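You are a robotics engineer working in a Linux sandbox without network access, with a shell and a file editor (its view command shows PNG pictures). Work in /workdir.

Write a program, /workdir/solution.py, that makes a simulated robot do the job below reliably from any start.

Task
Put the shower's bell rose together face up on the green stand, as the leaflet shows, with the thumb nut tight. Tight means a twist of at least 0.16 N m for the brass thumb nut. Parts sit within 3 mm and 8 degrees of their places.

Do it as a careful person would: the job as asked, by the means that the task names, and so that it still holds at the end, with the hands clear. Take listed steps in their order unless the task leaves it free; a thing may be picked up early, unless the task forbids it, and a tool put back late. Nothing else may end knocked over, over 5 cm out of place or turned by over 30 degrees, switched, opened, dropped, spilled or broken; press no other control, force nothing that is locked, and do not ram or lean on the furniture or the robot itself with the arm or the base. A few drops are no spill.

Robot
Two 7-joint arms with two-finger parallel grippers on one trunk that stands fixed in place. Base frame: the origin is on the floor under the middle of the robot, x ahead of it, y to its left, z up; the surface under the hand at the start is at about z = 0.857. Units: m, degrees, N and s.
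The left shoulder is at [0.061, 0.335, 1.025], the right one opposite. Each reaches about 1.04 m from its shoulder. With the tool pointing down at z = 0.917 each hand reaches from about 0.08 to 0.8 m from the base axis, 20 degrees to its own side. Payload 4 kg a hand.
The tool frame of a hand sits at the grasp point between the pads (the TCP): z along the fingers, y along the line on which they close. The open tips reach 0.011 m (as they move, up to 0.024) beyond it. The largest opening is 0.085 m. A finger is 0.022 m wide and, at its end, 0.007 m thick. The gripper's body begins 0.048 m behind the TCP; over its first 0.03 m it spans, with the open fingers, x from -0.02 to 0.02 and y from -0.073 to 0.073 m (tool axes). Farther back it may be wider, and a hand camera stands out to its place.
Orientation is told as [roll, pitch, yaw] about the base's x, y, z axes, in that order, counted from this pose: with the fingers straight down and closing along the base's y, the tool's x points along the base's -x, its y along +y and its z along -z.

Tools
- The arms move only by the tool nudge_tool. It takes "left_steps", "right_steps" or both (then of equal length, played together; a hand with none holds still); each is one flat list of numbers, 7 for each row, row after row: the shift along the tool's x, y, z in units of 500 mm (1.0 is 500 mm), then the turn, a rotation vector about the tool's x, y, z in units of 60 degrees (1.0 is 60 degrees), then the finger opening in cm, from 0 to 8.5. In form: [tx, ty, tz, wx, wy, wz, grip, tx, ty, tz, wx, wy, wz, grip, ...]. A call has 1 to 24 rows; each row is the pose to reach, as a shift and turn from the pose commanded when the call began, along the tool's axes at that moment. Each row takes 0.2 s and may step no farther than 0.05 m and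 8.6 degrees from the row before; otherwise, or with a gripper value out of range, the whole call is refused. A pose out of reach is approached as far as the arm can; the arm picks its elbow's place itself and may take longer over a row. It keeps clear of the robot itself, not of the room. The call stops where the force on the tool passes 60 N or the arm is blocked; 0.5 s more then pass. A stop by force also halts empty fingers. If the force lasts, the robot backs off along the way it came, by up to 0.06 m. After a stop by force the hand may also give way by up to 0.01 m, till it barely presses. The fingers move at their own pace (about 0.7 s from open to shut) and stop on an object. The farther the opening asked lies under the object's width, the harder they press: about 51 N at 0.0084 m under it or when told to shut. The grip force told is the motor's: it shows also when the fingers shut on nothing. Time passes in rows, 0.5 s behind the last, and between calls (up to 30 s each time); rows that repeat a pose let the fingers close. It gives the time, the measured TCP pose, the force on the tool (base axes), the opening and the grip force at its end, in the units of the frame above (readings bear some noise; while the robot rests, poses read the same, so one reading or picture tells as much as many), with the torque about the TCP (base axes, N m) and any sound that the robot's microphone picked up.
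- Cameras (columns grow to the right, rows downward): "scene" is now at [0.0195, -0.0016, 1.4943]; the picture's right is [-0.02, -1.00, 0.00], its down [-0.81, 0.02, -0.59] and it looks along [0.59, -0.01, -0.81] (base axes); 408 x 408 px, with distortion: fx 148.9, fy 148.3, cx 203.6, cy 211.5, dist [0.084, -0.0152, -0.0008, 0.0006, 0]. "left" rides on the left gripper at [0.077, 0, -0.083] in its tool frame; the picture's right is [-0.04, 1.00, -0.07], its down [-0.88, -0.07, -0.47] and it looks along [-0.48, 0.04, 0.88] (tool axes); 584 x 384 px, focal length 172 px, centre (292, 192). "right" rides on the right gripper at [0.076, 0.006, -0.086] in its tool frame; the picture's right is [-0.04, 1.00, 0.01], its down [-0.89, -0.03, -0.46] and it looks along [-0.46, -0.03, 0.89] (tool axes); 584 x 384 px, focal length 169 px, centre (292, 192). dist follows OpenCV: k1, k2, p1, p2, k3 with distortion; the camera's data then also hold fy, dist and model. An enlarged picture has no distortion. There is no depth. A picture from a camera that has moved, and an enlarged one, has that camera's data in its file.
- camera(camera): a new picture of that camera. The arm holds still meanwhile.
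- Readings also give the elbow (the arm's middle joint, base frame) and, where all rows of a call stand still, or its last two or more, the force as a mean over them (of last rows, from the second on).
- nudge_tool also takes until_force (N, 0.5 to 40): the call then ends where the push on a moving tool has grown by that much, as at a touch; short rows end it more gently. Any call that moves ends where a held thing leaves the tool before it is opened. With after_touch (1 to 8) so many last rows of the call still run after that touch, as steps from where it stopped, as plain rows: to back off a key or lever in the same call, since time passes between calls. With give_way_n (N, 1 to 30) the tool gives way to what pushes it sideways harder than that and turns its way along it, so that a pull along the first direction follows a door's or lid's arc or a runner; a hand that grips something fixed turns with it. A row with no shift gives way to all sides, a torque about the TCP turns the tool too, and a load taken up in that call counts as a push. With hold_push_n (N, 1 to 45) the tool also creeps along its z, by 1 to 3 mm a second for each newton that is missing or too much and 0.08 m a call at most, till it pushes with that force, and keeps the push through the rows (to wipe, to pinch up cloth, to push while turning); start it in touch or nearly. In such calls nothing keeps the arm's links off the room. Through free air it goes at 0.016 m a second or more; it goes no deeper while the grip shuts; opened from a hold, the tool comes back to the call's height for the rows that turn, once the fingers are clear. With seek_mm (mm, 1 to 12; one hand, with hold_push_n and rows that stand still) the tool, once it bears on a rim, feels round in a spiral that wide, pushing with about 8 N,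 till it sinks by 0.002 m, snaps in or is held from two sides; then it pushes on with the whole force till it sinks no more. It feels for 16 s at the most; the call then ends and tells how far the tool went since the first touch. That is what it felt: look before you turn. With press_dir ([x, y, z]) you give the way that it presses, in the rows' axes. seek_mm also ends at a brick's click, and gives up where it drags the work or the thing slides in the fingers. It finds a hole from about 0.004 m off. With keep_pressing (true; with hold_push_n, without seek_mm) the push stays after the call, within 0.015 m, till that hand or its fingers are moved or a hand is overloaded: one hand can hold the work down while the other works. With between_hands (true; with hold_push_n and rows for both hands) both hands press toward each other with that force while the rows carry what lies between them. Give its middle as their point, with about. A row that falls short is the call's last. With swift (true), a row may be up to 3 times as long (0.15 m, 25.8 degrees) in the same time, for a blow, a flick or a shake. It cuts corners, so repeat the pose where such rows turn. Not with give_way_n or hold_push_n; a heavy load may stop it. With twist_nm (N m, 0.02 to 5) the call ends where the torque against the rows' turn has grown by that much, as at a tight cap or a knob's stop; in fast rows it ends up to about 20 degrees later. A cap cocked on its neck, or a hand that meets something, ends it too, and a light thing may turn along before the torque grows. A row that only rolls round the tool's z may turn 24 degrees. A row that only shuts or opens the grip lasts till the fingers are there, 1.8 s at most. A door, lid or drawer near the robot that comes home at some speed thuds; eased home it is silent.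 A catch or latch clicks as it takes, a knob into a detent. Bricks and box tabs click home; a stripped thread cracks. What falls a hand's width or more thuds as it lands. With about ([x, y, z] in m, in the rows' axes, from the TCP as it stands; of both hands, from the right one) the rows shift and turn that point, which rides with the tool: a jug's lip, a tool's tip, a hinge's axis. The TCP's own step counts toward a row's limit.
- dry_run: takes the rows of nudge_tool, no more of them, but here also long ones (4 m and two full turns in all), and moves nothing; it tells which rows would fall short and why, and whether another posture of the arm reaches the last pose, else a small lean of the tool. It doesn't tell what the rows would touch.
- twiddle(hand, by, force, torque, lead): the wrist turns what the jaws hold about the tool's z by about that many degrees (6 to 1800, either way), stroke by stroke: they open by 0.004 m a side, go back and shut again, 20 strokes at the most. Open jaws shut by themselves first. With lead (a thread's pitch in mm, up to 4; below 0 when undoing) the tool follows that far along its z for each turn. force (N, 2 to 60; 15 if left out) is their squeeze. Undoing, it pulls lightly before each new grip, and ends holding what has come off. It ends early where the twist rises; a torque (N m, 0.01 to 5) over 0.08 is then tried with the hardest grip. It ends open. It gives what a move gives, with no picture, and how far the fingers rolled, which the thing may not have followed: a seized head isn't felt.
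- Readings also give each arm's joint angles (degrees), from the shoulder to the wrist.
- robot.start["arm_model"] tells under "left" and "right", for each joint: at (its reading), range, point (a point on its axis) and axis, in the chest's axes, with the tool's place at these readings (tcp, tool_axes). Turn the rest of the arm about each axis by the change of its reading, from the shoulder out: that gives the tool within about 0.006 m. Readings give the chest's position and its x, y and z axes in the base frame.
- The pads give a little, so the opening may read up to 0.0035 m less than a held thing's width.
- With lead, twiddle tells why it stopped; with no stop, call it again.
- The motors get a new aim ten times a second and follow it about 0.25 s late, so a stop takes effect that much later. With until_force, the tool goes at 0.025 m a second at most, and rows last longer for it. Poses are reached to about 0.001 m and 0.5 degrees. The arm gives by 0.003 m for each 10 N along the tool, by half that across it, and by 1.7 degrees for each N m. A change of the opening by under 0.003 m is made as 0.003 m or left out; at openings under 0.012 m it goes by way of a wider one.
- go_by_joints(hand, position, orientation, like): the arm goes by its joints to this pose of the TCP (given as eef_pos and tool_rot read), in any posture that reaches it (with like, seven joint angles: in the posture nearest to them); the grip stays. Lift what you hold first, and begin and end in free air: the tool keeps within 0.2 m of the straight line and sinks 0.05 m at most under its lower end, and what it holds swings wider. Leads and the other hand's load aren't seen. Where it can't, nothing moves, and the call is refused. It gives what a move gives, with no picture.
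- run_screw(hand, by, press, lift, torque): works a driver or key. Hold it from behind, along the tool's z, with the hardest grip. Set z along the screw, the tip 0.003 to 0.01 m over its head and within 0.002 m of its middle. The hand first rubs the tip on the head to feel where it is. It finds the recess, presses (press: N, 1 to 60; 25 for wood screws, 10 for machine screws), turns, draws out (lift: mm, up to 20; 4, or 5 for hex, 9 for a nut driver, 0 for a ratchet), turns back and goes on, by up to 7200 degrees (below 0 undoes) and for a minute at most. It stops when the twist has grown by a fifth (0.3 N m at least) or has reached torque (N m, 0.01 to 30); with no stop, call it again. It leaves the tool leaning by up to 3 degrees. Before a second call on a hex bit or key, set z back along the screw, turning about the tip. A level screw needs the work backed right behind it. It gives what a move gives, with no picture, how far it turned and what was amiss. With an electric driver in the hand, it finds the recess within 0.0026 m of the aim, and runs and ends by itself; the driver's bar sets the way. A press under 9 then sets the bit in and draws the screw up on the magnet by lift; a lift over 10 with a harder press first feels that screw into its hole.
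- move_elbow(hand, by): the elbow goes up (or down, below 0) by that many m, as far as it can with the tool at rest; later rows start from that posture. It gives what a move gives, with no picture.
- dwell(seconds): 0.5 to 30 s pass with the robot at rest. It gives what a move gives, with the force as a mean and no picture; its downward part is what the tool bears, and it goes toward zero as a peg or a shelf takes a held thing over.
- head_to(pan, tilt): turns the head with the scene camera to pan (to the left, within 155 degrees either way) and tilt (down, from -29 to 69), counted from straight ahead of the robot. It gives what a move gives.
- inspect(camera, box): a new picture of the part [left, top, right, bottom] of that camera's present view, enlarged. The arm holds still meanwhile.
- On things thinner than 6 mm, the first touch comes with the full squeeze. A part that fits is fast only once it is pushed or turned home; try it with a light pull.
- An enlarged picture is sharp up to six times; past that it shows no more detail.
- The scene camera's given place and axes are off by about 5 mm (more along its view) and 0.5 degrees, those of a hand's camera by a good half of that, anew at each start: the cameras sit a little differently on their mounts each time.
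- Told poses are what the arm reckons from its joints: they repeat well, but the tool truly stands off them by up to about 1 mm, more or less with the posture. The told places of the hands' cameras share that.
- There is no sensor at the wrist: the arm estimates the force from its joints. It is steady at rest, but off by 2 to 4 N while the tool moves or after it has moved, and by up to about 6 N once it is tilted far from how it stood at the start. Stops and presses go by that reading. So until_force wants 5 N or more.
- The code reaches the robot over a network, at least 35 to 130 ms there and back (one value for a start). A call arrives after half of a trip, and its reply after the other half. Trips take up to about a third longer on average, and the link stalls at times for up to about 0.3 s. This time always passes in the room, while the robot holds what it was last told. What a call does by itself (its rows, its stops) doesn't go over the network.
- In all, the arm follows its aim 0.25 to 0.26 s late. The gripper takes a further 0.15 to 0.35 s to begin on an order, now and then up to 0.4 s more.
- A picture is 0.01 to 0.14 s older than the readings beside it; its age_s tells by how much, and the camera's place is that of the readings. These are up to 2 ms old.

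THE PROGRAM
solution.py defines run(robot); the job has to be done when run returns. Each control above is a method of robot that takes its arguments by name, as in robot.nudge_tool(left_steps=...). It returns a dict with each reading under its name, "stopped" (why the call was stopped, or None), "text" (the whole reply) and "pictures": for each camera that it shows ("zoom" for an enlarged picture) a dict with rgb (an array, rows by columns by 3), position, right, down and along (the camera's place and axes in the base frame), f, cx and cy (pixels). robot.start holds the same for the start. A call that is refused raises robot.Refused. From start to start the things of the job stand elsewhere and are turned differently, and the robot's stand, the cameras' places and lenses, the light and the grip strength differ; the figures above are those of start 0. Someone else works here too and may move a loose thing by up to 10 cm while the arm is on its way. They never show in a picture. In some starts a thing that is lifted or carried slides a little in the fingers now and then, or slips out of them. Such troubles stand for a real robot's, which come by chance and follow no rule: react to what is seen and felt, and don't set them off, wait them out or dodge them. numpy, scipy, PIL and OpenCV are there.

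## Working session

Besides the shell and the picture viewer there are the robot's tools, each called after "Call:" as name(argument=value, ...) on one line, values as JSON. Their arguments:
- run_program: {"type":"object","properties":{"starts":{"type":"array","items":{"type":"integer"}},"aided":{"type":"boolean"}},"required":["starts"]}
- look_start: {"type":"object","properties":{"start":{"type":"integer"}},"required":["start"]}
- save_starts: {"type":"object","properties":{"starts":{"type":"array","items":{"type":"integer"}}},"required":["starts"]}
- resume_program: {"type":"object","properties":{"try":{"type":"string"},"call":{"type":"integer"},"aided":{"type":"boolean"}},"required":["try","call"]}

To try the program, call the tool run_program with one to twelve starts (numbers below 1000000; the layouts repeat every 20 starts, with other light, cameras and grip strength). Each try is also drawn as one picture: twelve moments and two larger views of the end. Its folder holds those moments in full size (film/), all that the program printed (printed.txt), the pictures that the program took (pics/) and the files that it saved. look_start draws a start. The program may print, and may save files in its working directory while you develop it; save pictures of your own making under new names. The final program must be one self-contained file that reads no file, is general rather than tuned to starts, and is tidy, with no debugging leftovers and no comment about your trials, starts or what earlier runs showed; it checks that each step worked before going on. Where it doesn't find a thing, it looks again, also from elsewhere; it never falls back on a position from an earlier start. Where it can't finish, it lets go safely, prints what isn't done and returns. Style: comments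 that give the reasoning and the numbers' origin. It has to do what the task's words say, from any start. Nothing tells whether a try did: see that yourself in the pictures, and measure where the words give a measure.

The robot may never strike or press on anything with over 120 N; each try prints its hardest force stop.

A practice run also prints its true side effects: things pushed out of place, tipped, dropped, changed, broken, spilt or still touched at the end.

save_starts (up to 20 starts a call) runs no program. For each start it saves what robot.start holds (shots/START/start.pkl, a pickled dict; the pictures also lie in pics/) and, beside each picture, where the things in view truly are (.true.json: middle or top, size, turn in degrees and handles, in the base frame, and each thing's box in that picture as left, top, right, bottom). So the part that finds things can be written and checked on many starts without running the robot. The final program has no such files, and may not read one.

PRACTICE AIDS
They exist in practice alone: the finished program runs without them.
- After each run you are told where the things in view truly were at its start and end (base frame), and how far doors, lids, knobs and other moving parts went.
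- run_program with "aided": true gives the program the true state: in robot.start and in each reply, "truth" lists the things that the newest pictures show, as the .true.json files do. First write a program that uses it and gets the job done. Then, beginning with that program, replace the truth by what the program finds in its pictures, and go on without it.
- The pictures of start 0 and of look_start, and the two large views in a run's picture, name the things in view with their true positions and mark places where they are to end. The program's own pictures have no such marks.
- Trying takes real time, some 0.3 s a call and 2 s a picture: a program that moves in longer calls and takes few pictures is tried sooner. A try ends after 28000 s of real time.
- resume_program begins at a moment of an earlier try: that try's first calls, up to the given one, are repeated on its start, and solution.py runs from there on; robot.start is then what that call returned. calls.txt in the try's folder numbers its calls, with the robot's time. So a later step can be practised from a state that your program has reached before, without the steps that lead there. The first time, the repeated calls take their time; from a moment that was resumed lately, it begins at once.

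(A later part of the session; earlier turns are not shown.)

Call:
run_program(starts=[76,77,78,79,80,81,82,83])

```text
start 76: the program ran to its end; ended at 706 s after 370 calls; force stops 0; side effects: none; picture: runs/042_start76/film.png
truly, at the start (base frame, m): green holding stand middle [0.369, -0.239, 0.871], turned 171.0 degrees; chrome bell middle [0.449, -0.096, 0.901], turned 21.0 degrees; green flow limiter middle [0.37, -0.09, 0.866], turned 1.0 degrees; yellow grit screen middle [0.382, 0.05, 0.865], turned 36.0 degrees; white spreader disc middle [0.378, 0.114, 0.868], turned -95.0 degrees; black rubber gasket middle [0.478, 0.093, 0.864], turned -26.0 degrees; grey nozzle plate middle [0.476, 0.0, 0.865], turned 100.0 degrees; brass thumb nut middle [0.349, -0.014, 0.869], turned 147.0 degrees; mini shower gel bottle flip top middle [0.544, -0.31, 0.929], turned to -0.0 degrees (shut 0.0, open 150.0); mini shower gel bottle flip top middle [0.537, -0.359, 0.929], turned to -0.0 degrees (shut 0.0, open 150.0); mini shower gel bottle middle [0.545, -0.31, 0.889], turned -95.0 degrees; mini shower gel bottle flip top middle [0.534, -0.408, 0.929], turned to -0.0 degrees (shut 0.0, open 150.0); mini shower gel bottle middle [0.538, -0.359, 0.889], turned -95.0 degrees; mini shower gel bottle middle [0.535, -0.409, 0.889], turned -95.0 degrees; empty soap pack middle [0.581, -0.24, 0.876], turned -75.0 degrees; blue parts board middle [0.423, -0.001, 0.861], turned -99.0 degrees
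truly, at the end (base frame, m): green holding stand middle [0.369, -0.24, 0.871], turned 170.0 degrees; chrome bell middle [0.369, -0.24, 0.915], turned -12.0 degrees; green flow limiter middle [0.37, -0.239, 0.908], turned 27.0 degrees; yellow grit screen middle [0.369, -0.239, 0.917], turned 29.0 degrees; white spreader disc middle [0.369, -0.239, 0.929], turned 178.0 degrees; black rubber gasket middle [0.369, -0.239, 0.934], turned -27.0 degrees; grey nozzle plate middle [0.369, -0.239, 0.942], turned 42.0 degrees; brass thumb nut middle [0.369, -0.24, 0.954], turned 19.0 degrees; mini shower gel bottle flip top middle [0.544, -0.31, 0.929], turned to -0.0 degrees (shut 0.0, open 150.0); mini shower gel bottle flip top middle [0.537, -0.359, 0.929], turned to -0.0 degrees (shut 0.0, open 150.0); mini shower gel bottle middle [0.545, -0.31, 0.889], turned -95.0 degrees; mini shower gel bottle flip top middle [0.534, -0.408, 0.929], turned to -0.0 degrees (shut 0.0, open 150.0); mini shower gel bottle middle [0.538, -0.359, 0.889], turned -95.0 degrees; nail brush middle [0.56, -0.139, 0.87], turned 80.0 degrees; empty soap pack middle [0.581, -0.24, 0.876], turned -75.0 degrees; mini shower gel bottle middle [0.535, -0.409, 0.889], turned -95.0 degrees
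truly, parts that move: mini shower gel bottle flip top turns from 0 (shut) to 150 (open) degrees: -0 at the start, -0 to -0 on the way, -0 at the end; mini shower gel bottle flip top turns from 0 (shut) to 150 (open) degrees: -0 at the start, -0 to -0 on the way, -0 at the end; mini shower gel bottle flip top turns from 0 (shut) to 150 (open) degrees: -0 at the start, -0 to -0 on the way, -0 at the end; left top bench drawer slides from 0 (shut) to 400 (open) mm: 0 at the start, 0 to 0 on the way, 0 at the end; mini shower gel bottle flip top turns from 0 (shut) to 150 (open) degrees: -0 at the start, -0 to -0 on the way, -0 at the end
 127.3 #94 The flow limiter: it is no longer where it was.
 703.5 #369 Done.

start 77: the program ran to its end; ended at 652 s after 350 calls; force stops 0; side effects: none; picture: runs/042_start77/film.png
truly, at the start (base frame, m): green holding stand middle [0.4, -0.185, 0.883], turned -158.0 degrees; chrome bell middle [0.372, -0.037, 0.913], turned -92.0 degrees; green flow limiter middle [0.291, -0.044, 0.878], turned -104.0 degrees; yellow grit screen middle [0.289, 0.081, 0.877], turned 56.0 degrees; white spreader disc middle [0.302, 0.151, 0.88], turned 139.0 degrees; black rubber gasket middle [0.377, 0.149, 0.876], turned 130.0 degrees; grey nozzle plate middle [0.368, 0.037, 0.877], turned 29.0 degrees; brass thumb nut middle [0.288, 0.009, 0.881], turned -120.0 degrees; mini shower gel bottle flip top middle [0.494, -0.298, 0.941], turned to -0.0 degrees (shut 0.0, open 150.0); mini shower gel bottle flip top middle [0.497, -0.249, 0.941], turned to -0.0 degrees (shut 0.0, open 150.0); mini shower gel bottle flip top middle [0.495, -0.348, 0.941], turned to -0.0 degrees (shut 0.0, open 150.0); mini shower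 gel bottle middle [0.495, -0.298, 0.901], turned -91.0 degrees; mini shower gel bottle middle [0.498, -0.249, 0.901], turned -91.0 degrees; mini shower gel bottle middle [0.496, -0.348, 0.901], turned -91.0 degrees; blue parts board middle [0.331, 0.052, 0.873], turned -89.0 degrees; empty soap pack middle [0.529, -0.176, 0.888], turned -71.0 degrees
truly, at the end (base frame, m): green holding stand middle [0.4, -0.185, 0.883], turned -158.0 degrees; chrome bell middle [0.4, -0.185, 0.927], turned -98.0 degrees; green flow limiter middle [0.4, -0.184, 0.92], turned -79.0 degrees; yellow grit screen middle [0.4, -0.184, 0.929], turned 63.0 degrees; white spreader disc middle [0.4, -0.184, 0.941], turned 140.0 degrees; black rubber gasket middle [0.4, -0.184, 0.946], turned 133.0 degrees; grey nozzle plate middle [0.4, -0.184, 0.954], turned 27.0 degrees; brass thumb nut middle [0.4, -0.185, 0.966], turned -173.0 degrees; mini shower gel bottle flip top middle [0.497, -0.249, 0.941], turned to -0.0 degrees (shut 0.0, open 150.0); mini shower gel bottle flip top middle [0.494, -0.298, 0.941], turned to -0.0 degrees (shut 0.0, open 150.0); mini shower gel bottle middle [0.498, -0.249, 0.901], turned -91.0 degrees; mini shower gel bottle middle [0.495, -0.298, 0.901], turned -91.0 degrees; mini shower gel bottle flip top middle [0.495, -0.348, 0.941], turned to -0.0 degrees (shut 0.0, open 150.0); empty soap pack middle [0.529, -0.176, 0.888], turned -71.0 degrees; nail brush middle [0.5, -0.078, 0.882], turned 84.0 degrees; mini shower gel bottle middle [0.496, -0.348, 0.901], turned -91.0 degrees
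truly, parts that move: mini shower gel bottle flip top turns from 0 (shut) to 150 (open) degrees: -0 at the start, -0 to -0 on the way, -0 at the end; mini shower gel bottle flip top turns from 0 (shut) to 150 (open) degrees: -0 at the start, -0 to -0 on the way, -0 at the end; mini shower gel bottle flip top turns from 0 (shut) to 150 (open) degrees: -0 at the start, -0 to -0 on the way, -0 at the end; left top bench drawer slides from 0 (shut) to 400 (open) mm: 0 at the start, 0 to 0 on the way, 0 at the end; mini shower gel bottle flip top turns from 0 (shut) to 150 (open) degrees: -0 at the start, -0 to -0 on the way, -0 at the end
 647.2 #349 Done.

start 78: the program ran to its end; ended at 647 s after 353 calls; force stops 0; side effects: none; picture: runs/042_start78/film.png
truly, at the start (base frame, m): green holding stand middle [0.463, -0.169, 0.878], turned 3.0 degrees; chrome bell middle [0.47, 0.0, 0.908], turned 6.0 degrees; green flow limiter middle [0.36, -0.017, 0.873], turned -7.0 degrees; yellow grit screen middle [0.368, 0.1, 0.873], turned 5.0 degrees; white spreader disc middle [0.4, 0.19, 0.876], turned -44.0 degrees; black rubber gasket middle [0.462, 0.099, 0.872], turned -91.0 degrees; grey nozzle plate middle [0.479, 0.188, 0.873], turned 12.0 degrees; brass thumb nut middle [0.388, 0.031, 0.876], turned 152.0 degrees; blue parts board middle [0.429, 0.089, 0.868], turned -89.0 degrees; mini shower gel bottle flip top middle [0.611, -0.216, 0.937], turned to -0.0 degrees (shut 0.0, open 150.0); mini shower gel bottle flip top middle [0.612, -0.265, 0.937], turned to -0.0 degrees (shut 0.0, open 150.0); mini shower gel bottle flip top middle [0.616, -0.315, 0.937], turned to -0.0 degrees (shut 0.0, open 150.0); mini shower gel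 bottle middle [0.612, -0.216, 0.897], turned -87.0 degrees; mini shower gel bottle middle [0.612, -0.265, 0.897], turned -87.0 degrees; empty bulb box middle [0.68, 0.243, 0.94], turned -96.0 degrees; mini shower gel bottle middle [0.617, -0.315, 0.897], turned -87.0 degrees
truly, at the end (base frame, m): green holding stand middle [0.463, -0.169, 0.878], turned 3.0 degrees; chrome bell middle [0.463, -0.169, 0.922], turned 2.0 degrees; green flow limiter middle [0.463, -0.168, 0.915], turned 109.0 degrees; yellow grit screen middle [0.462, -0.168, 0.925], turned 77.0 degrees; white spreader disc middle [0.462, -0.168, 0.937], turned -45.0 degrees; black rubber gasket middle [0.462, -0.168, 0.942], turned -91.0 degrees; grey nozzle plate middle [0.463, -0.168, 0.95], turned 67.0 degrees; brass thumb nut middle [0.463, -0.169, 0.962], turned 104.0 degrees; mini shower gel bottle flip top middle [0.611, -0.216, 0.937], turned to -0.0 degrees (shut 0.0, open 150.0); mini shower gel bottle flip top middle [0.612, -0.265, 0.937], turned to -0.0 degrees (shut 0.0, open 150.0); mini shower gel bottle middle [0.612, -0.216, 0.897], turned -87.0 degrees; mini shower gel bottle flip top middle [0.616, -0.315, 0.937], turned to -0.0 degrees (shut 0.0, open 150.0); mini shower gel bottle middle [0.612, -0.265, 0.897], turned -87.0 degrees; empty soap pack middle [0.637, -0.141, 0.884], turned -67.0 degrees; nail brush middle [0.601, -0.045, 0.877], turned 88.0 degrees; mini shower gel bottle middle [0.617, -0.315, 0.897], turned -87.0 degrees
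truly, parts that move: mini shower gel bottle flip top turns from 0 (shut) to 150 (open) degrees: -0 at the start, -0 to -0 on the way, -0 at the end; mini shower gel bottle flip top turns from 0 (shut) to 150 (open) degrees: -0 at the start, -0 to -0 on the way, -0 at the end; mini shower gel bottle flip top turns from 0 (shut) to 150 (open) degrees: -0 at the start, -0 to -0 on the way, -0 at the end; mini shower gel bottle flip top turns from 0 (shut) to 150 (open) degrees: -0 at the start, -0 to -0 on the way, -0 at the end; left top bench drawer slides from 0 (shut) to 400 (open) mm: 0 at the start, 0 to 0 on the way, 0 at the end
 642.0 #352 Done.

start 79: the program ran to its end; ended at 735 s after 392 calls; force stops 0; side effects: none; picture: runs/042_start79/film.png
truly, at the start (base frame, m): green holding stand middle [0.333, -0.138, 0.873], turned -2.0 degrees; chrome bell middle [0.367, 0.02, 0.903], turned -1.0 degrees; green flow limiter middle [0.293, -0.009, 0.868], turned -93.0 degrees; yellow grit screen middle [0.278, 0.13, 0.867], turned 31.0 degrees; white spreader disc middle [0.282, 0.183, 0.87], turned -149.0 degrees; black rubber gasket middle [0.375, 0.099, 0.866], turned -87.0 degrees; grey nozzle plate middle [0.365, 0.186, 0.867], turned 50.0 degrees; brass thumb nut middle [0.279, 0.085, 0.87], turned -149.0 degrees; mini shower gel bottle flip top middle [0.472, -0.214, 0.931], turned to -0.0 degrees (shut 0.0, open 150.0); mini shower gel bottle flip top middle [0.468, -0.263, 0.931], turned to -0.0 degrees (shut 0.0, open 150.0); empty bulb box middle [0.578, 0.238, 0.935], turned -101.0 degrees; mini shower gel bottle middle [0.472, -0.214, 0.891], turned -92.0 degrees; mini shower gel bottle flip top middle [0.468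, -0.313, 0.931], turned to -0.0 degrees (shut 0.0, open 150.0); blue parts board middle [0.325, 0.109, 0.863], turned -89.0 degrees; mini shower gel bottle middle [0.469, -0.263, 0.891], turned -92.0 degrees; nail brush middle [0.476, -0.043, 0.872], turned 83.0 degrees
truly, at the end (base frame, m): green holding stand middle [0.333, -0.139, 0.873], turned -2.0 degrees; chrome bell middle [0.333, -0.139, 0.917], turned -3.0 degrees; green flow limiter middle [0.333, -0.14, 0.91], turned -115.0 degrees; yellow grit screen middle [0.333, -0.14, 0.919], turned 29.0 degrees; white spreader disc middle [0.333, -0.139, 0.931], turned 149.0 degrees; black rubber gasket middle [0.333, -0.138, 0.936], turned -88.0 degrees; grey nozzle plate middle [0.333, -0.139, 0.944], turned 95.0 degrees; brass thumb nut middle [0.333, -0.139, 0.956], turned 162.0 degrees; mini shower gel bottle flip top middle [0.472, -0.214, 0.931], turned to -0.0 degrees (shut 0.0, open 150.0); mini shower gel bottle flip top middle [0.468, -0.263, 0.931], turned to -0.0 degrees (shut 0.0, open 150.0); mini shower gel bottle middle [0.472, -0.214, 0.891], turned -92.0 degrees; mini shower gel bottle middle [0.469, -0.263, 0.891], turned -92.0 degrees; mini shower gel bottle flip top middle [0.468, -0.313, 0.931], turned to -0.0 degrees (shut 0.0, open 150.0); nail brush middle [0.476, -0.043, 0.872], turned 83.0 degrees; empty soap pack middle [0.504, -0.142, 0.878], turned -72.0 degrees; mini shower gel bottle middle [0.469, -0.313, 0.891], turned -92.0 degrees
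truly, parts that move: mini shower gel bottle flip top turns from 0 (shut) to 150 (open) degrees: -0 at the start, -0 to -0 on the way, -0 at the end; mini shower gel bottle flip top turns from 0 (shut) to 150 (open) degrees: -0 at the start, -0 to -0 on the way, -0 at the end; mini shower gel bottle flip top turns from 0 (shut) to 150 (open) degrees: -0 at the start, -0 to -0 on the way, -0 at the end; mini shower gel bottle flip top turns from 0 (shut) to 150 (open) degrees: -0 at the start, -0 to -0 on the way, -0 at the end; left top bench drawer slides from 0 (shut) to 400 (open) mm: 0 at the start, 0 to 0 on the way, 0 at the end
 233.8 #183 The spreader disc: it is no longer where it was.
 733.0 #391 Done.

start 80: the program ran to its end; ended at 651 s after 371 calls; force stops 0; side effects: none; picture: runs/042_start80/film.png
truly, at the start (base frame, m): green holding stand middle [0.469, -0.172, 0.873], turned -157.0 degrees; chrome bell middle [0.492, -0.001, 0.903], turned 131.0 degrees; green flow limiter middle [0.401, -0.011, 0.868], turned -156.0 degrees; yellow grit screen middle [0.401, 0.099, 0.867], turned 52.0 degrees; white spreader disc middle [0.408, 0.166, 0.87], turned -47.0 degrees; black rubber gasket middle [0.46, 0.197, 0.866], turned 100.0 degrees; grey nozzle plate middle [0.481, 0.104, 0.867], turned 40.0 degrees; brass thumb nut middle [0.391, 0.061, 0.871], turned 31.0 degrees; mini shower gel bottle flip top middle [0.619, -0.208, 0.931], turned to -0.0 degrees (shut 0.0, open 150.0); mini shower gel bottle flip top middle [0.62, -0.257, 0.931], turned to -0.0 degrees (shut 0.0, open 150.0); mini shower gel bottle middle [0.619, -0.208, 0.891], turned -85.0 degrees; mini shower gel bottle flip top middle [0.626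, -0.307, 0.931], turned to -0.0 degrees (shut 0.0, open 150.0); mini shower gel bottle middle [0.621, -0.257, 0.891], turned -85.0 degrees; blue parts board middle [0.442, 0.084, 0.863], turned -83.0 degrees; nail brush middle [0.604, -0.037, 0.872], turned 90.0 degrees; mini shower gel bottle middle [0.627, -0.307, 0.891], turned -85.0 degrees
truly, at the end (base frame, m): green holding stand middle [0.464, -0.168, 0.873], turned -158.0 degrees; chrome bell middle [0.464, -0.168, 0.917], turned 140.0 degrees; green flow limiter middle [0.464, -0.168, 0.91], turned -155.0 degrees; yellow grit screen middle [0.463, -0.168, 0.919], turned 59.0 degrees; white spreader disc middle [0.464, -0.168, 0.931], turned -23.0 degrees; black rubber gasket middle [0.464, -0.168, 0.936], turned 134.0 degrees; grey nozzle plate middle [0.464, -0.168, 0.944], turned 79.0 degrees; brass thumb nut middle [0.464, -0.168, 0.956], turned -22.0 degrees; mini shower gel bottle flip top middle [0.619, -0.208, 0.931], turned to -0.0 degrees (shut 0.0, open 150.0); mini shower gel bottle flip top middle [0.62, -0.257, 0.931], turned to -0.0 degrees (shut 0.0, open 150.0); mini shower gel bottle middle [0.619, -0.208, 0.891], turned -85.0 degrees; mini shower gel bottle flip top middle [0.626, -0.307, 0.931], turned to -0.0 degrees (shut 0.0, open 150.0); mini shower gel bottle middle [0.621, -0.257, 0.891], turned -85.0 degrees; empty soap pack middle [0.642, -0.133, 0.878], turned -65.0 degrees; mini shower gel bottle middle [0.627, -0.307, 0.891], turned -85.0 degrees; nail brush middle [0.604, -0.037, 0.872], turned 90.0 degrees
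truly, parts that move: mini shower gel bottle flip top turns from 0 (shut) to 150 (open) degrees: -0 at the start, -0 to -0 on the way, -0 at the end; mini shower gel bottle flip top turns from 0 (shut) to 150 (open) degrees: -0 at the start, -0 to -0 on the way, -0 at the end; mini shower gel bottle flip top turns from 0 (shut) to 150 (open) degrees: -0 at the start, -0 to -0 on the way, -0 at the end; left top bench drawer slides from 0 (shut) to 400 (open) mm: 0 at the start, 0 to 0 on the way, 0 at the end; mini shower gel bottle flip top turns from 0 (shut) to 150 (open) degrees: -0 at the start, -0 to -0 on the way, -0 at the end
 645.3 #370 Done.

start 81: the program ran to its end; ended at 611 s after 338 calls; force stops 0; side effects: none; picture: runs/042_start81/film.png
truly, at the start (base frame, m): green holding stand middle [0.351, -0.135, 0.881], turned -10.0 degrees; chrome bell middle [0.369, 0.007, 0.911], turned -112.0 degrees; green flow limiter middle [0.291, 0.008, 0.876], turned -58.0 degrees; yellow grit screen middle [0.262, 0.118, 0.876], turned -128.0 degrees; white spreader disc middle [0.277, 0.171, 0.879], turned -169.0 degrees; black rubber gasket middle [0.344, 0.2, 0.875], turned -174.0 degrees; grey nozzle plate middle [0.338, 0.089, 0.876], turned 51.0 degrees; brass thumb nut middle [0.262, 0.074, 0.879], turned -16.0 degrees; mini shower gel bottle flip top middle [0.511, -0.161, 0.94], turned to -0.0 degrees (shut 0.0, open 150.0); mini shower gel bottle flip top middle [0.514, -0.21, 0.94], turned to -0.0 degrees (shut 0.0, open 150.0); mini shower gel bottle flip top middle [0.521, -0.259, 0.94], turned to -0.0 degrees (shut 0.0, open 150.0); mini shower gel bottle middle [0.512, -0.161, 0.9], turned -84.0 degrees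; mini shower gel bottle middle [0.515, -0.21, 0.9], turned -84.0 degrees; mini shower gel bottle middle [0.522, -0.259, 0.9], turned -84.0 degrees; empty soap pack middle [0.533, -0.084, 0.887], turned -64.0 degrees; nail brush middle [0.492, 0.01, 0.88], turned 91.0 degrees
truly, at the end (base frame, m): green holding stand middle [0.351, -0.135, 0.881], turned -10.0 degrees; chrome bell middle [0.351, -0.135, 0.926], turned -131.0 degrees; green flow limiter middle [0.35, -0.135, 0.918], turned -52.0 degrees; yellow grit screen middle [0.35, -0.135, 0.928], turned -125.0 degrees; white spreader disc middle [0.35, -0.135, 0.94], turned -177.0 degrees; black rubber gasket middle [0.352, -0.134, 0.945], turned -177.0 degrees; grey nozzle plate middle [0.351, -0.134, 0.953], turned 50.0 degrees; brass thumb nut middle [0.351, -0.135, 0.965], turned -27.0 degrees; mini shower gel bottle flip top middle [0.511, -0.161, 0.94], turned to -0.0 degrees (shut 0.0, open 150.0); mini shower gel bottle flip top middle [0.514, -0.21, 0.94], turned to -0.0 degrees (shut 0.0, open 150.0); mini shower gel bottle middle [0.512, -0.161, 0.9], turned -84.0 degrees; mini shower gel bottle flip top middle [0.521, -0.259, 0.94], turned to -0.0 degrees (shut 0.0, open 150.0); mini shower gel bottle middle [0.515, -0.21, 0.9], turned -84.0 degrees; mini shower gel bottle middle [0.522, -0.259, 0.9], turned -84.0 degrees; empty soap pack middle [0.533, -0.084, 0.887], turned -64.0 degrees; nail brush middle [0.492, 0.01, 0.88], turned 91.0 degrees
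truly, parts that move: mini shower gel bottle flip top turns from 0 (shut) to 150 (open) degrees: -0 at the start, -0 to -0 on the way, -0 at the end; mini shower gel bottle flip top turns from 0 (shut) to 150 (open) degrees: -0 at the start, -0 to -0 on the way, -0 at the end; mini shower gel bottle flip top turns from 0 (shut) to 150 (open) degrees: -0 at the start, -0 to -0 on the way, -0 at the end; left top bench drawer slides from 0 (shut) to 400 (open) mm: 0 at the start, 0 to 0 on the way, 0 at the end; mini shower gel bottle flip top turns from 0 (shut) to 150 (open) degrees: -0 at the start, -0 to -0 on the way, -0 at the end
 609.4 #337 Done.

start 82: the program ran to its end; ended at 757 s after 401 calls; force stops 0; side effects: none; picture: runs/042_start82/film.png
truly, at the start (base frame, m): green holding stand middle [0.484, -0.233, 0.881], turned -33.0 degrees; chrome bell middle [0.495, -0.065, 0.911], turned -33.0 degrees; green flow limiter middle [0.386, -0.089, 0.876], turned -16.0 degrees; yellow grit screen middle [0.371, 0.044, 0.876], turned -12.0 degrees; white spreader disc middle [0.39, 0.117, 0.879], turned -14.0 degrees; black rubber gasket middle [0.499, 0.015, 0.875], turned -82.0 degrees; grey nozzle plate middle [0.481, 0.092, 0.876], turned 45.0 degrees; brass thumb nut middle [0.395, -0.041, 0.879], turned 106.0 degrees; blue parts board middle [0.449, 0.022, 0.871], turned -86.0 degrees; empty bulb box middle [0.679, 0.153, 0.943], turned -97.0 degrees; comb middle [0.627, 0.016, 0.868], turned 105.0 degrees; mini shower gel bottle flip top middle [0.602, -0.305, 0.94], turned to -0.0 degrees (shut 0.0, open 150.0); mini shower gel bottle flip top middle [0.602, -0.354, 0.94], turned to -0.0 degrees (shut 0.0,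 open 150.0); mini shower gel bottle flip top middle [0.606, -0.404, 0.94], turned to -0.0 degrees (shut 0.0, open 150.0); mini shower gel bottle middle [0.603, -0.305, 0.9], turned -88.0 degrees; mini shower gel bottle middle [0.603, -0.354, 0.9], turned -88.0 degrees
truly, at the end (base frame, m): green holding stand middle [0.485, -0.233, 0.881], turned -33.0 degrees; chrome bell middle [0.485, -0.233, 0.925], turned -35.0 degrees; green flow limiter middle [0.485, -0.233, 0.918], turned 67.0 degrees; yellow grit screen middle [0.485, -0.233, 0.928], turned 60.0 degrees; white spreader disc middle [0.485, -0.233, 0.94], turned -9.0 degrees; black rubber gasket middle [0.484, -0.234, 0.945], turned -90.0 degrees; grey nozzle plate middle [0.484, -0.234, 0.953], turned 30.0 degrees; brass thumb nut middle [0.485, -0.233, 0.965], turned 104.0 degrees; mini shower gel bottle flip top middle [0.602, -0.305, 0.94], turned to -0.0 degrees (shut 0.0, open 150.0); mini shower gel bottle flip top middle [0.602, -0.354, 0.94], turned to -0.0 degrees (shut 0.0, open 150.0); mini shower gel bottle middle [0.603, -0.305, 0.9], turned -88.0 degrees; mini shower gel bottle middle [0.603, -0.354, 0.9], turned -88.0 degrees; nail brush middle [0.595, -0.134, 0.88], turned 87.0 degrees; mini shower gel bottle flip top middle [0.606, -0.404, 0.94], turned to -0.0 degrees (shut 0.0, open 150.0); empty soap pack middle [0.63, -0.231, 0.887], turned -68.0 degrees; mini shower gel bottle middle [0.606, -0.404, 0.9], turned -88.0 degrees
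truly, parts that move: mini shower gel bottle flip top turns from 0 (shut) to 150 (open) degrees: -0 at the start, -0 to -0 on the way, -0 at the end; mini shower gel bottle flip top turns from 0 (shut) to 150 (open) degrees: -0 at the start, -0 to -0 on the way, -0 at the end; mini shower gel bottle flip top turns from 0 (shut) to 150 (open) degrees: -0 at the start, -0 to -0 on the way, -0 at the end; mini shower gel bottle flip top turns from 0 (shut) to 150 (open) degrees: -0 at the start, -0 to -0 on the way, -0 at the end; left top bench drawer slides from 0 (shut) to 400 (open) mm: 0 at the start, 0 to 0 on the way, 0 at the end
 246.8 #180 The spreader disc: it is no longer where it was.
 399.8 #277 The nozzle plate: it slipped out of the fingers.
 754.8 #400 Done.

start 83: the program ran to its end; ended at 668 s after 379 calls; force stops 0; side effects: none; picture: runs/042_start83/film.png
truly, at the start (base frame, m): green holding stand middle [0.472, -0.181, 0.867], turned 179.0 degrees; chrome bell middle [0.441, -0.022, 0.897], turned -80.0 degrees; green flow limiter middle [0.353, -0.02, 0.862], turned -84.0 degrees; yellow grit screen middle [0.364, 0.094, 0.862], turned 107.0 degrees; white spreader disc middle [0.358, 0.152, 0.865], turned 37.0 degrees; black rubber gasket middle [0.443, 0.059, 0.861], turned -39.0 degrees; grey nozzle plate middle [0.434, 0.136, 0.862], turned -137.0 degrees; brass thumb nut middle [0.358, 0.019, 0.865], turned -25.0 degrees; mini shower gel bottle flip top middle [0.564, -0.214, 0.926], turned to -0.0 degrees (shut 0.0, open 150.0); mini shower gel bottle flip top middle [0.562, -0.263, 0.926], turned to -0.0 degrees (shut 0.0, open 150.0); mini shower gel bottle flip top middle [0.563, -0.313, 0.926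], turned to -0.0 degrees (shut 0.0, open 150.0); mini shower gel bottle middle [0.565, -0.214, 0.886], turned -90.0 degrees; mini shower gel bottle middle [0.563, -0.263, 0.886], turned -90.0 degrees; mini shower gel bottle middle [0.564, -0.313, 0.886], turned -90.0 degrees; blue parts board middle [0.397, 0.066, 0.857], turned -87.0 degrees; empty soap pack middle [0.595, -0.141, 0.873], turned -70.0 degrees
truly, at the end (base frame, m): green holding stand middle [0.472, -0.181, 0.867], turned 179.0 degrees; chrome bell middle [0.472, -0.181, 0.911], turned -64.0 degrees; green flow limiter middle [0.473, -0.181, 0.904], turned -93.0 degrees; yellow grit screen middle [0.473, -0.181, 0.914], turned 105.0 degrees; white spreader disc middle [0.472, -0.181, 0.926], turned 36.0 degrees; black rubber gasket middle [0.472, -0.18, 0.931], turned -44.0 degrees; grey nozzle plate middle [0.472, -0.18, 0.938], turned -98.0 degrees; brass thumb nut middle [0.472, -0.181, 0.951], turned -132.0 degrees; mini shower gel bottle flip top middle [0.564, -0.214, 0.926], turned to -0.0 degrees (shut 0.0, open 150.0); mini shower gel bottle flip top middle [0.562, -0.263, 0.926], turned to -0.0 degrees (shut 0.0, open 150.0); mini shower gel bottle middle [0.565, -0.214, 0.886], turned -90.0 degrees; mini shower gel bottle flip top middle [0.563, -0.313, 0.926], turned to -0.0 degrees (shut 0.0, open 150.0); mini shower gel bottle middle [0.563, -0.263, 0.886], turned -90.0 degrees; mini shower gel bottle middle [0.564, -0.313, 0.886], turned -90.0 degrees; empty soap pack middle [0.595, -0.141, 0.873], turned -70.0 degrees; nail brush middle [0.564, -0.042, 0.866], turned 85.0 degrees
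truly, parts that move: mini shower gel bottle flip top turns from 0 (shut) to 150 (open) degrees: -0 at the start, -0 to -0 on the way, -0 at the end; mini shower gel bottle flip top turns from 0 (shut) to 150 (open) degrees: -0 at the start, -0 to -0 on the way, -0 at the end; mini shower gel bottle flip top turns from 0 (shut) to 150 (open) degrees: -0 at the start, -0 to -0 on the way, -0 at the end; left top bench drawer slides from 0 (shut) to 400 (open) mm: 0 at the start, 0 to 0 on the way, 0 at the end; mini shower gel bottle flip top turns from 0 (shut) to 150 (open) degrees: -0 at the start, -0 to -0 on the way, -0 at the end
 665.8 #378 Done.
```

```bash
cd /workdir; ls; wc -l src/*.py; cat build.sh; cat src/a_geom.py src/b_parts.py
```

```text
__pycache__
a1.py
a2.py
bench.py
build.sh
cal0.npy
cl.py
cl2.py
colstat.py
devlib.py
dv.py
e1.py
e10.py
e11.py
e12.py
e13.py
e14.py
e15.py
e16.py
e17.py
e18.py
e2.py
e3.py
e4.py
e5.py
e6.py
e7.py
e8.py
e9.py
ed.py
kin.py
lg.sh
lg2.sh
mk.sh
mkres.py
mont.py
pics
qstat.py
regress.py
runs
shots
side.pkl
slides.py
solution.py
src
src_v1
src_v2
src_v3
src_v4
src_v5
start0
t1.py
t10.py
t11.py
t12.py
t13.py
t14.py
t15.py
t16.out
t16.py
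t2.py
t3.py
t4.py
t5.py
t6.py
t7.py
t8.py
t9.py
vis0.py
x1.py
x2.py
    80 src/a_geom.py
    63 src/b_parts.py
   380 src/c_vision.py
   168 src/d_hand.py
   668 src/e_job.py
    20 src/h1.py
    17 src/h2.py
    29 src/h3.py
    85 src/old_geom.py
    23 src/x_clear.py
    18 src/x_drop.py
    22 src/x_dropbell.py
    59 src/x_fit.py
    54 src/x_hand.py
    46 src/x_mess.py
    37 src/x_res.py
     9 src/x_torque.py
    87 src/z_dev.py
  1865 total
#!/bin/bash
cd /workdir; cat src/a_geom.py src/b_parts.py src/c_vision.py src/d_hand.py src/e_job.py > solution.py
[ "$1" = final ] || cat src/z_dev.py $1 >> solution.py
python3 -m py_compile solution.py
"""Put the shower's bell rose together on the green stand and tighten its thumb nut.

The right hand does the work. Its camera finds every part by its circular edges, once a few views
of the stand's socket and a touch on it have shown how the camera really sits on the hand. The
parts go on in the leaflet's order. Each is measured before it is grasped, in the fingers, and
again in its seat; one that has been moved or has slipped is looked for, turned face up if need
be, and taken again. Last, the left hand holds the stand down while the right one tightens the nut.

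Lengths are in metres and angles in degrees unless a comment says otherwise.
"""
from collections import namedtuple
from itertools import combinations_with_replacement

import cv2
import numpy as np
from scipy.ndimage import gaussian_filter1d
from scipy.optimize import least_squares
from scipy.spatial.transform import Rotation

MM = 0.001
UP = np.array([0.0, 0.0, 1.0])
LEFT = np.array([0.0, 1.0, 0.0])
UPRIGHT = np.zeros(3)


class Mishap(Exception):
    """A step went wrong and is worth trying again."""


class WorkMoved(Mishap):
    """The stand, with that thing on top, is not where it was."""

    def __init__(self, text, top):
        super().__init__(text)
        self.top = top


class GiveUp(Exception):
    """The job cannot be finished; the text says why."""


# ---------------------------------------------------------------- geometry

def turn(vector):
    return Rotation.from_rotvec(vector).as_matrix()


def attitude(yaw, lean=UPRIGHT):
    """The tool's axes (columns): fingers straight down, turned by yaw, then tipped by lean."""
    return turn(lean) @ turn(UP * np.radians(yaw)) @ np.diag([-1.0, 1.0, -1.0])


def unit(v):
    return v / np.linalg.norm(v, axis=-1, keepdims=True)


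def heading(degrees):
    a = np.radians(degrees)
    return np.stack([np.cos(a), np.sin(a), 0 * a], -1)


def swing(start, end):
    """The rotation vector of the shortest turn from one direction to another."""
    normal = np.cross(start, end)
    size = np.linalg.norm(normal)
    return normal * np.arctan2(size, start @ end) / max(size, 1e-9)


def angle_between(a, b):
    return float(np.degrees(np.linalg.norm(swing(a, b))))


def apart(a, b):
    """Distance in plan."""
    return float(np.hypot(*(a - b)[:2]))


def ramp(x, low, high):
    return np.clip((x - low) / (high - low), 0, 1)


# ---------------------------------------------------------------- the things

# Colours are judged by ratios of the channels, which survive changes of exposure; the ramps are
# wide because the colour cast varies. Each gives 0 (not that colour) to 1.
def green(r, g, b):
    return ramp(g / np.maximum(r, b), 1.0, 1.25)


def yellow(r, g, b):
    return ramp(r / b, 1.15, 1.7)


def brass(r, g, b):
    return np.maximum(yellow(r, g, b), ramp(b, 170, 210))           # it burns out where it mirrors a lamp


def neutral(r, g, b):
    return 1 - ramp(np.maximum(r / b, b / r), 1.3, 1.8)


def white(r, g, b):
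    return neutral(r, g, b) * ramp(np.minimum(r, b), 40, 100)       # the hand's shadow dims it to 90


def black(r, g, b):
    return neutral(r, g, b) * (1 - ramp(g, 80, 130))


def chrome(r, g, b):
    return np.ones_like(r)          # it mirrors any colour


# Every thing is known by its circular edges. Sizes are in mm, measured in enlarged pictures;
# heights count from the thing's foot.
#   sign: +1 brighter outside the edge, -1 brighter inside, 0 either (polished metal)
#   side: +1 only the half nearer the camera is sharp, -1 only the farther half, 0 all of it
Ring = namedtuple("Ring", "radius height sign side weight", defaults=(0, 1))
Band = namedtuple("Band", "inner outer height colour")
#   width: across the outside; seat: height of the foot over the bell's foot when assembled
Thing = namedtuple("Thing", "name width height rings band seat", defaults=(0,))

STAND = Thing("stand", 90, 0, [Ring(13, 0, 1), Ring(21, 0, -1)], Band(30, 42, -12, green), 11.5)
BELL = Thing("bell", 58.8, 60, [Ring(29.4, 60, 0, -1), Ring(27.6, 60, 0), Ring(24.2, 56, 1)],
             Band(8, 22, 56, brass))
LIMITER = Thing("flow limiter", 22, 10.2, [Ring(3.45, 10.2, 1), Ring(6.2, 10.2, -1), Ring(8.4, 10.2, 1)],
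                Band(8.8, 10.4, 10.2, green), 28)
SCREEN = Thing("grit screen", 30, 9.4,
               [Ring(3.45, 9.4, 1), Ring(5.97, 9.4, -1), Ring(13.2, 9.4, 1), Ring(15, 9.4, -1)],
               Band(13.5, 14.7, 9.4, yellow), 38)
DISC = Thing("spreader disc", 44, 9, [Ring(3.45, 15.1, 1), Ring(22, 9, -1)], Band(9, 13, 9, white), 47)
GASKET = Thing("gasket", 54, 7, [Ring(22.6, 7, -1, 1), Ring(27, 7, 1, -1), Ring(22.6, 7, 1, -1, 0.5), Ring(27, 7, -1, 1, 0.5)],
               Band(23.3, 26.3, 7, black), 56)
PLATE = Thing("nozzle plate", 58.8, 9.3, [Ring(8.8, 9.3, 0), Ring(26.8, 9.3, 0)], Band(11, 25, 9.3, neutral), 63)
NUT = Thing("thumb nut", 24, 15.6, [Ring(10.56, 15.6, 0)], Band(0, 9, 15.6, brass), 72)
PARTS = (BELL, LIMITER, SCREEN, DISC, GASKET, PLATE, NUT)       # in the leaflet's order

# A part that has fallen may show its underside: the outline, the countersunk hole and, on the nut, a collar.
OVERTURNED = {thing.name: thing._replace(rings=[Ring(thing.width / 2, thing.height, 0), Ring(3.45, thing.height - 1, 1)],
                                         band=Band(5.5, thing.width / 2 - 2, thing.height, colour))
              for thing, colour in ((LIMITER, green), (SCREEN, yellow), (DISC, white), (PLATE, chrome))}
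OVERTURNED[NUT.name] = NUT._replace(rings=[Ring(4.3, 15.6, 1), Ring(7.5, 15.6, 0), Ring(11.9, 10.6, 0)],
                                    band=Band(5, 7, 15.6, brass))
```

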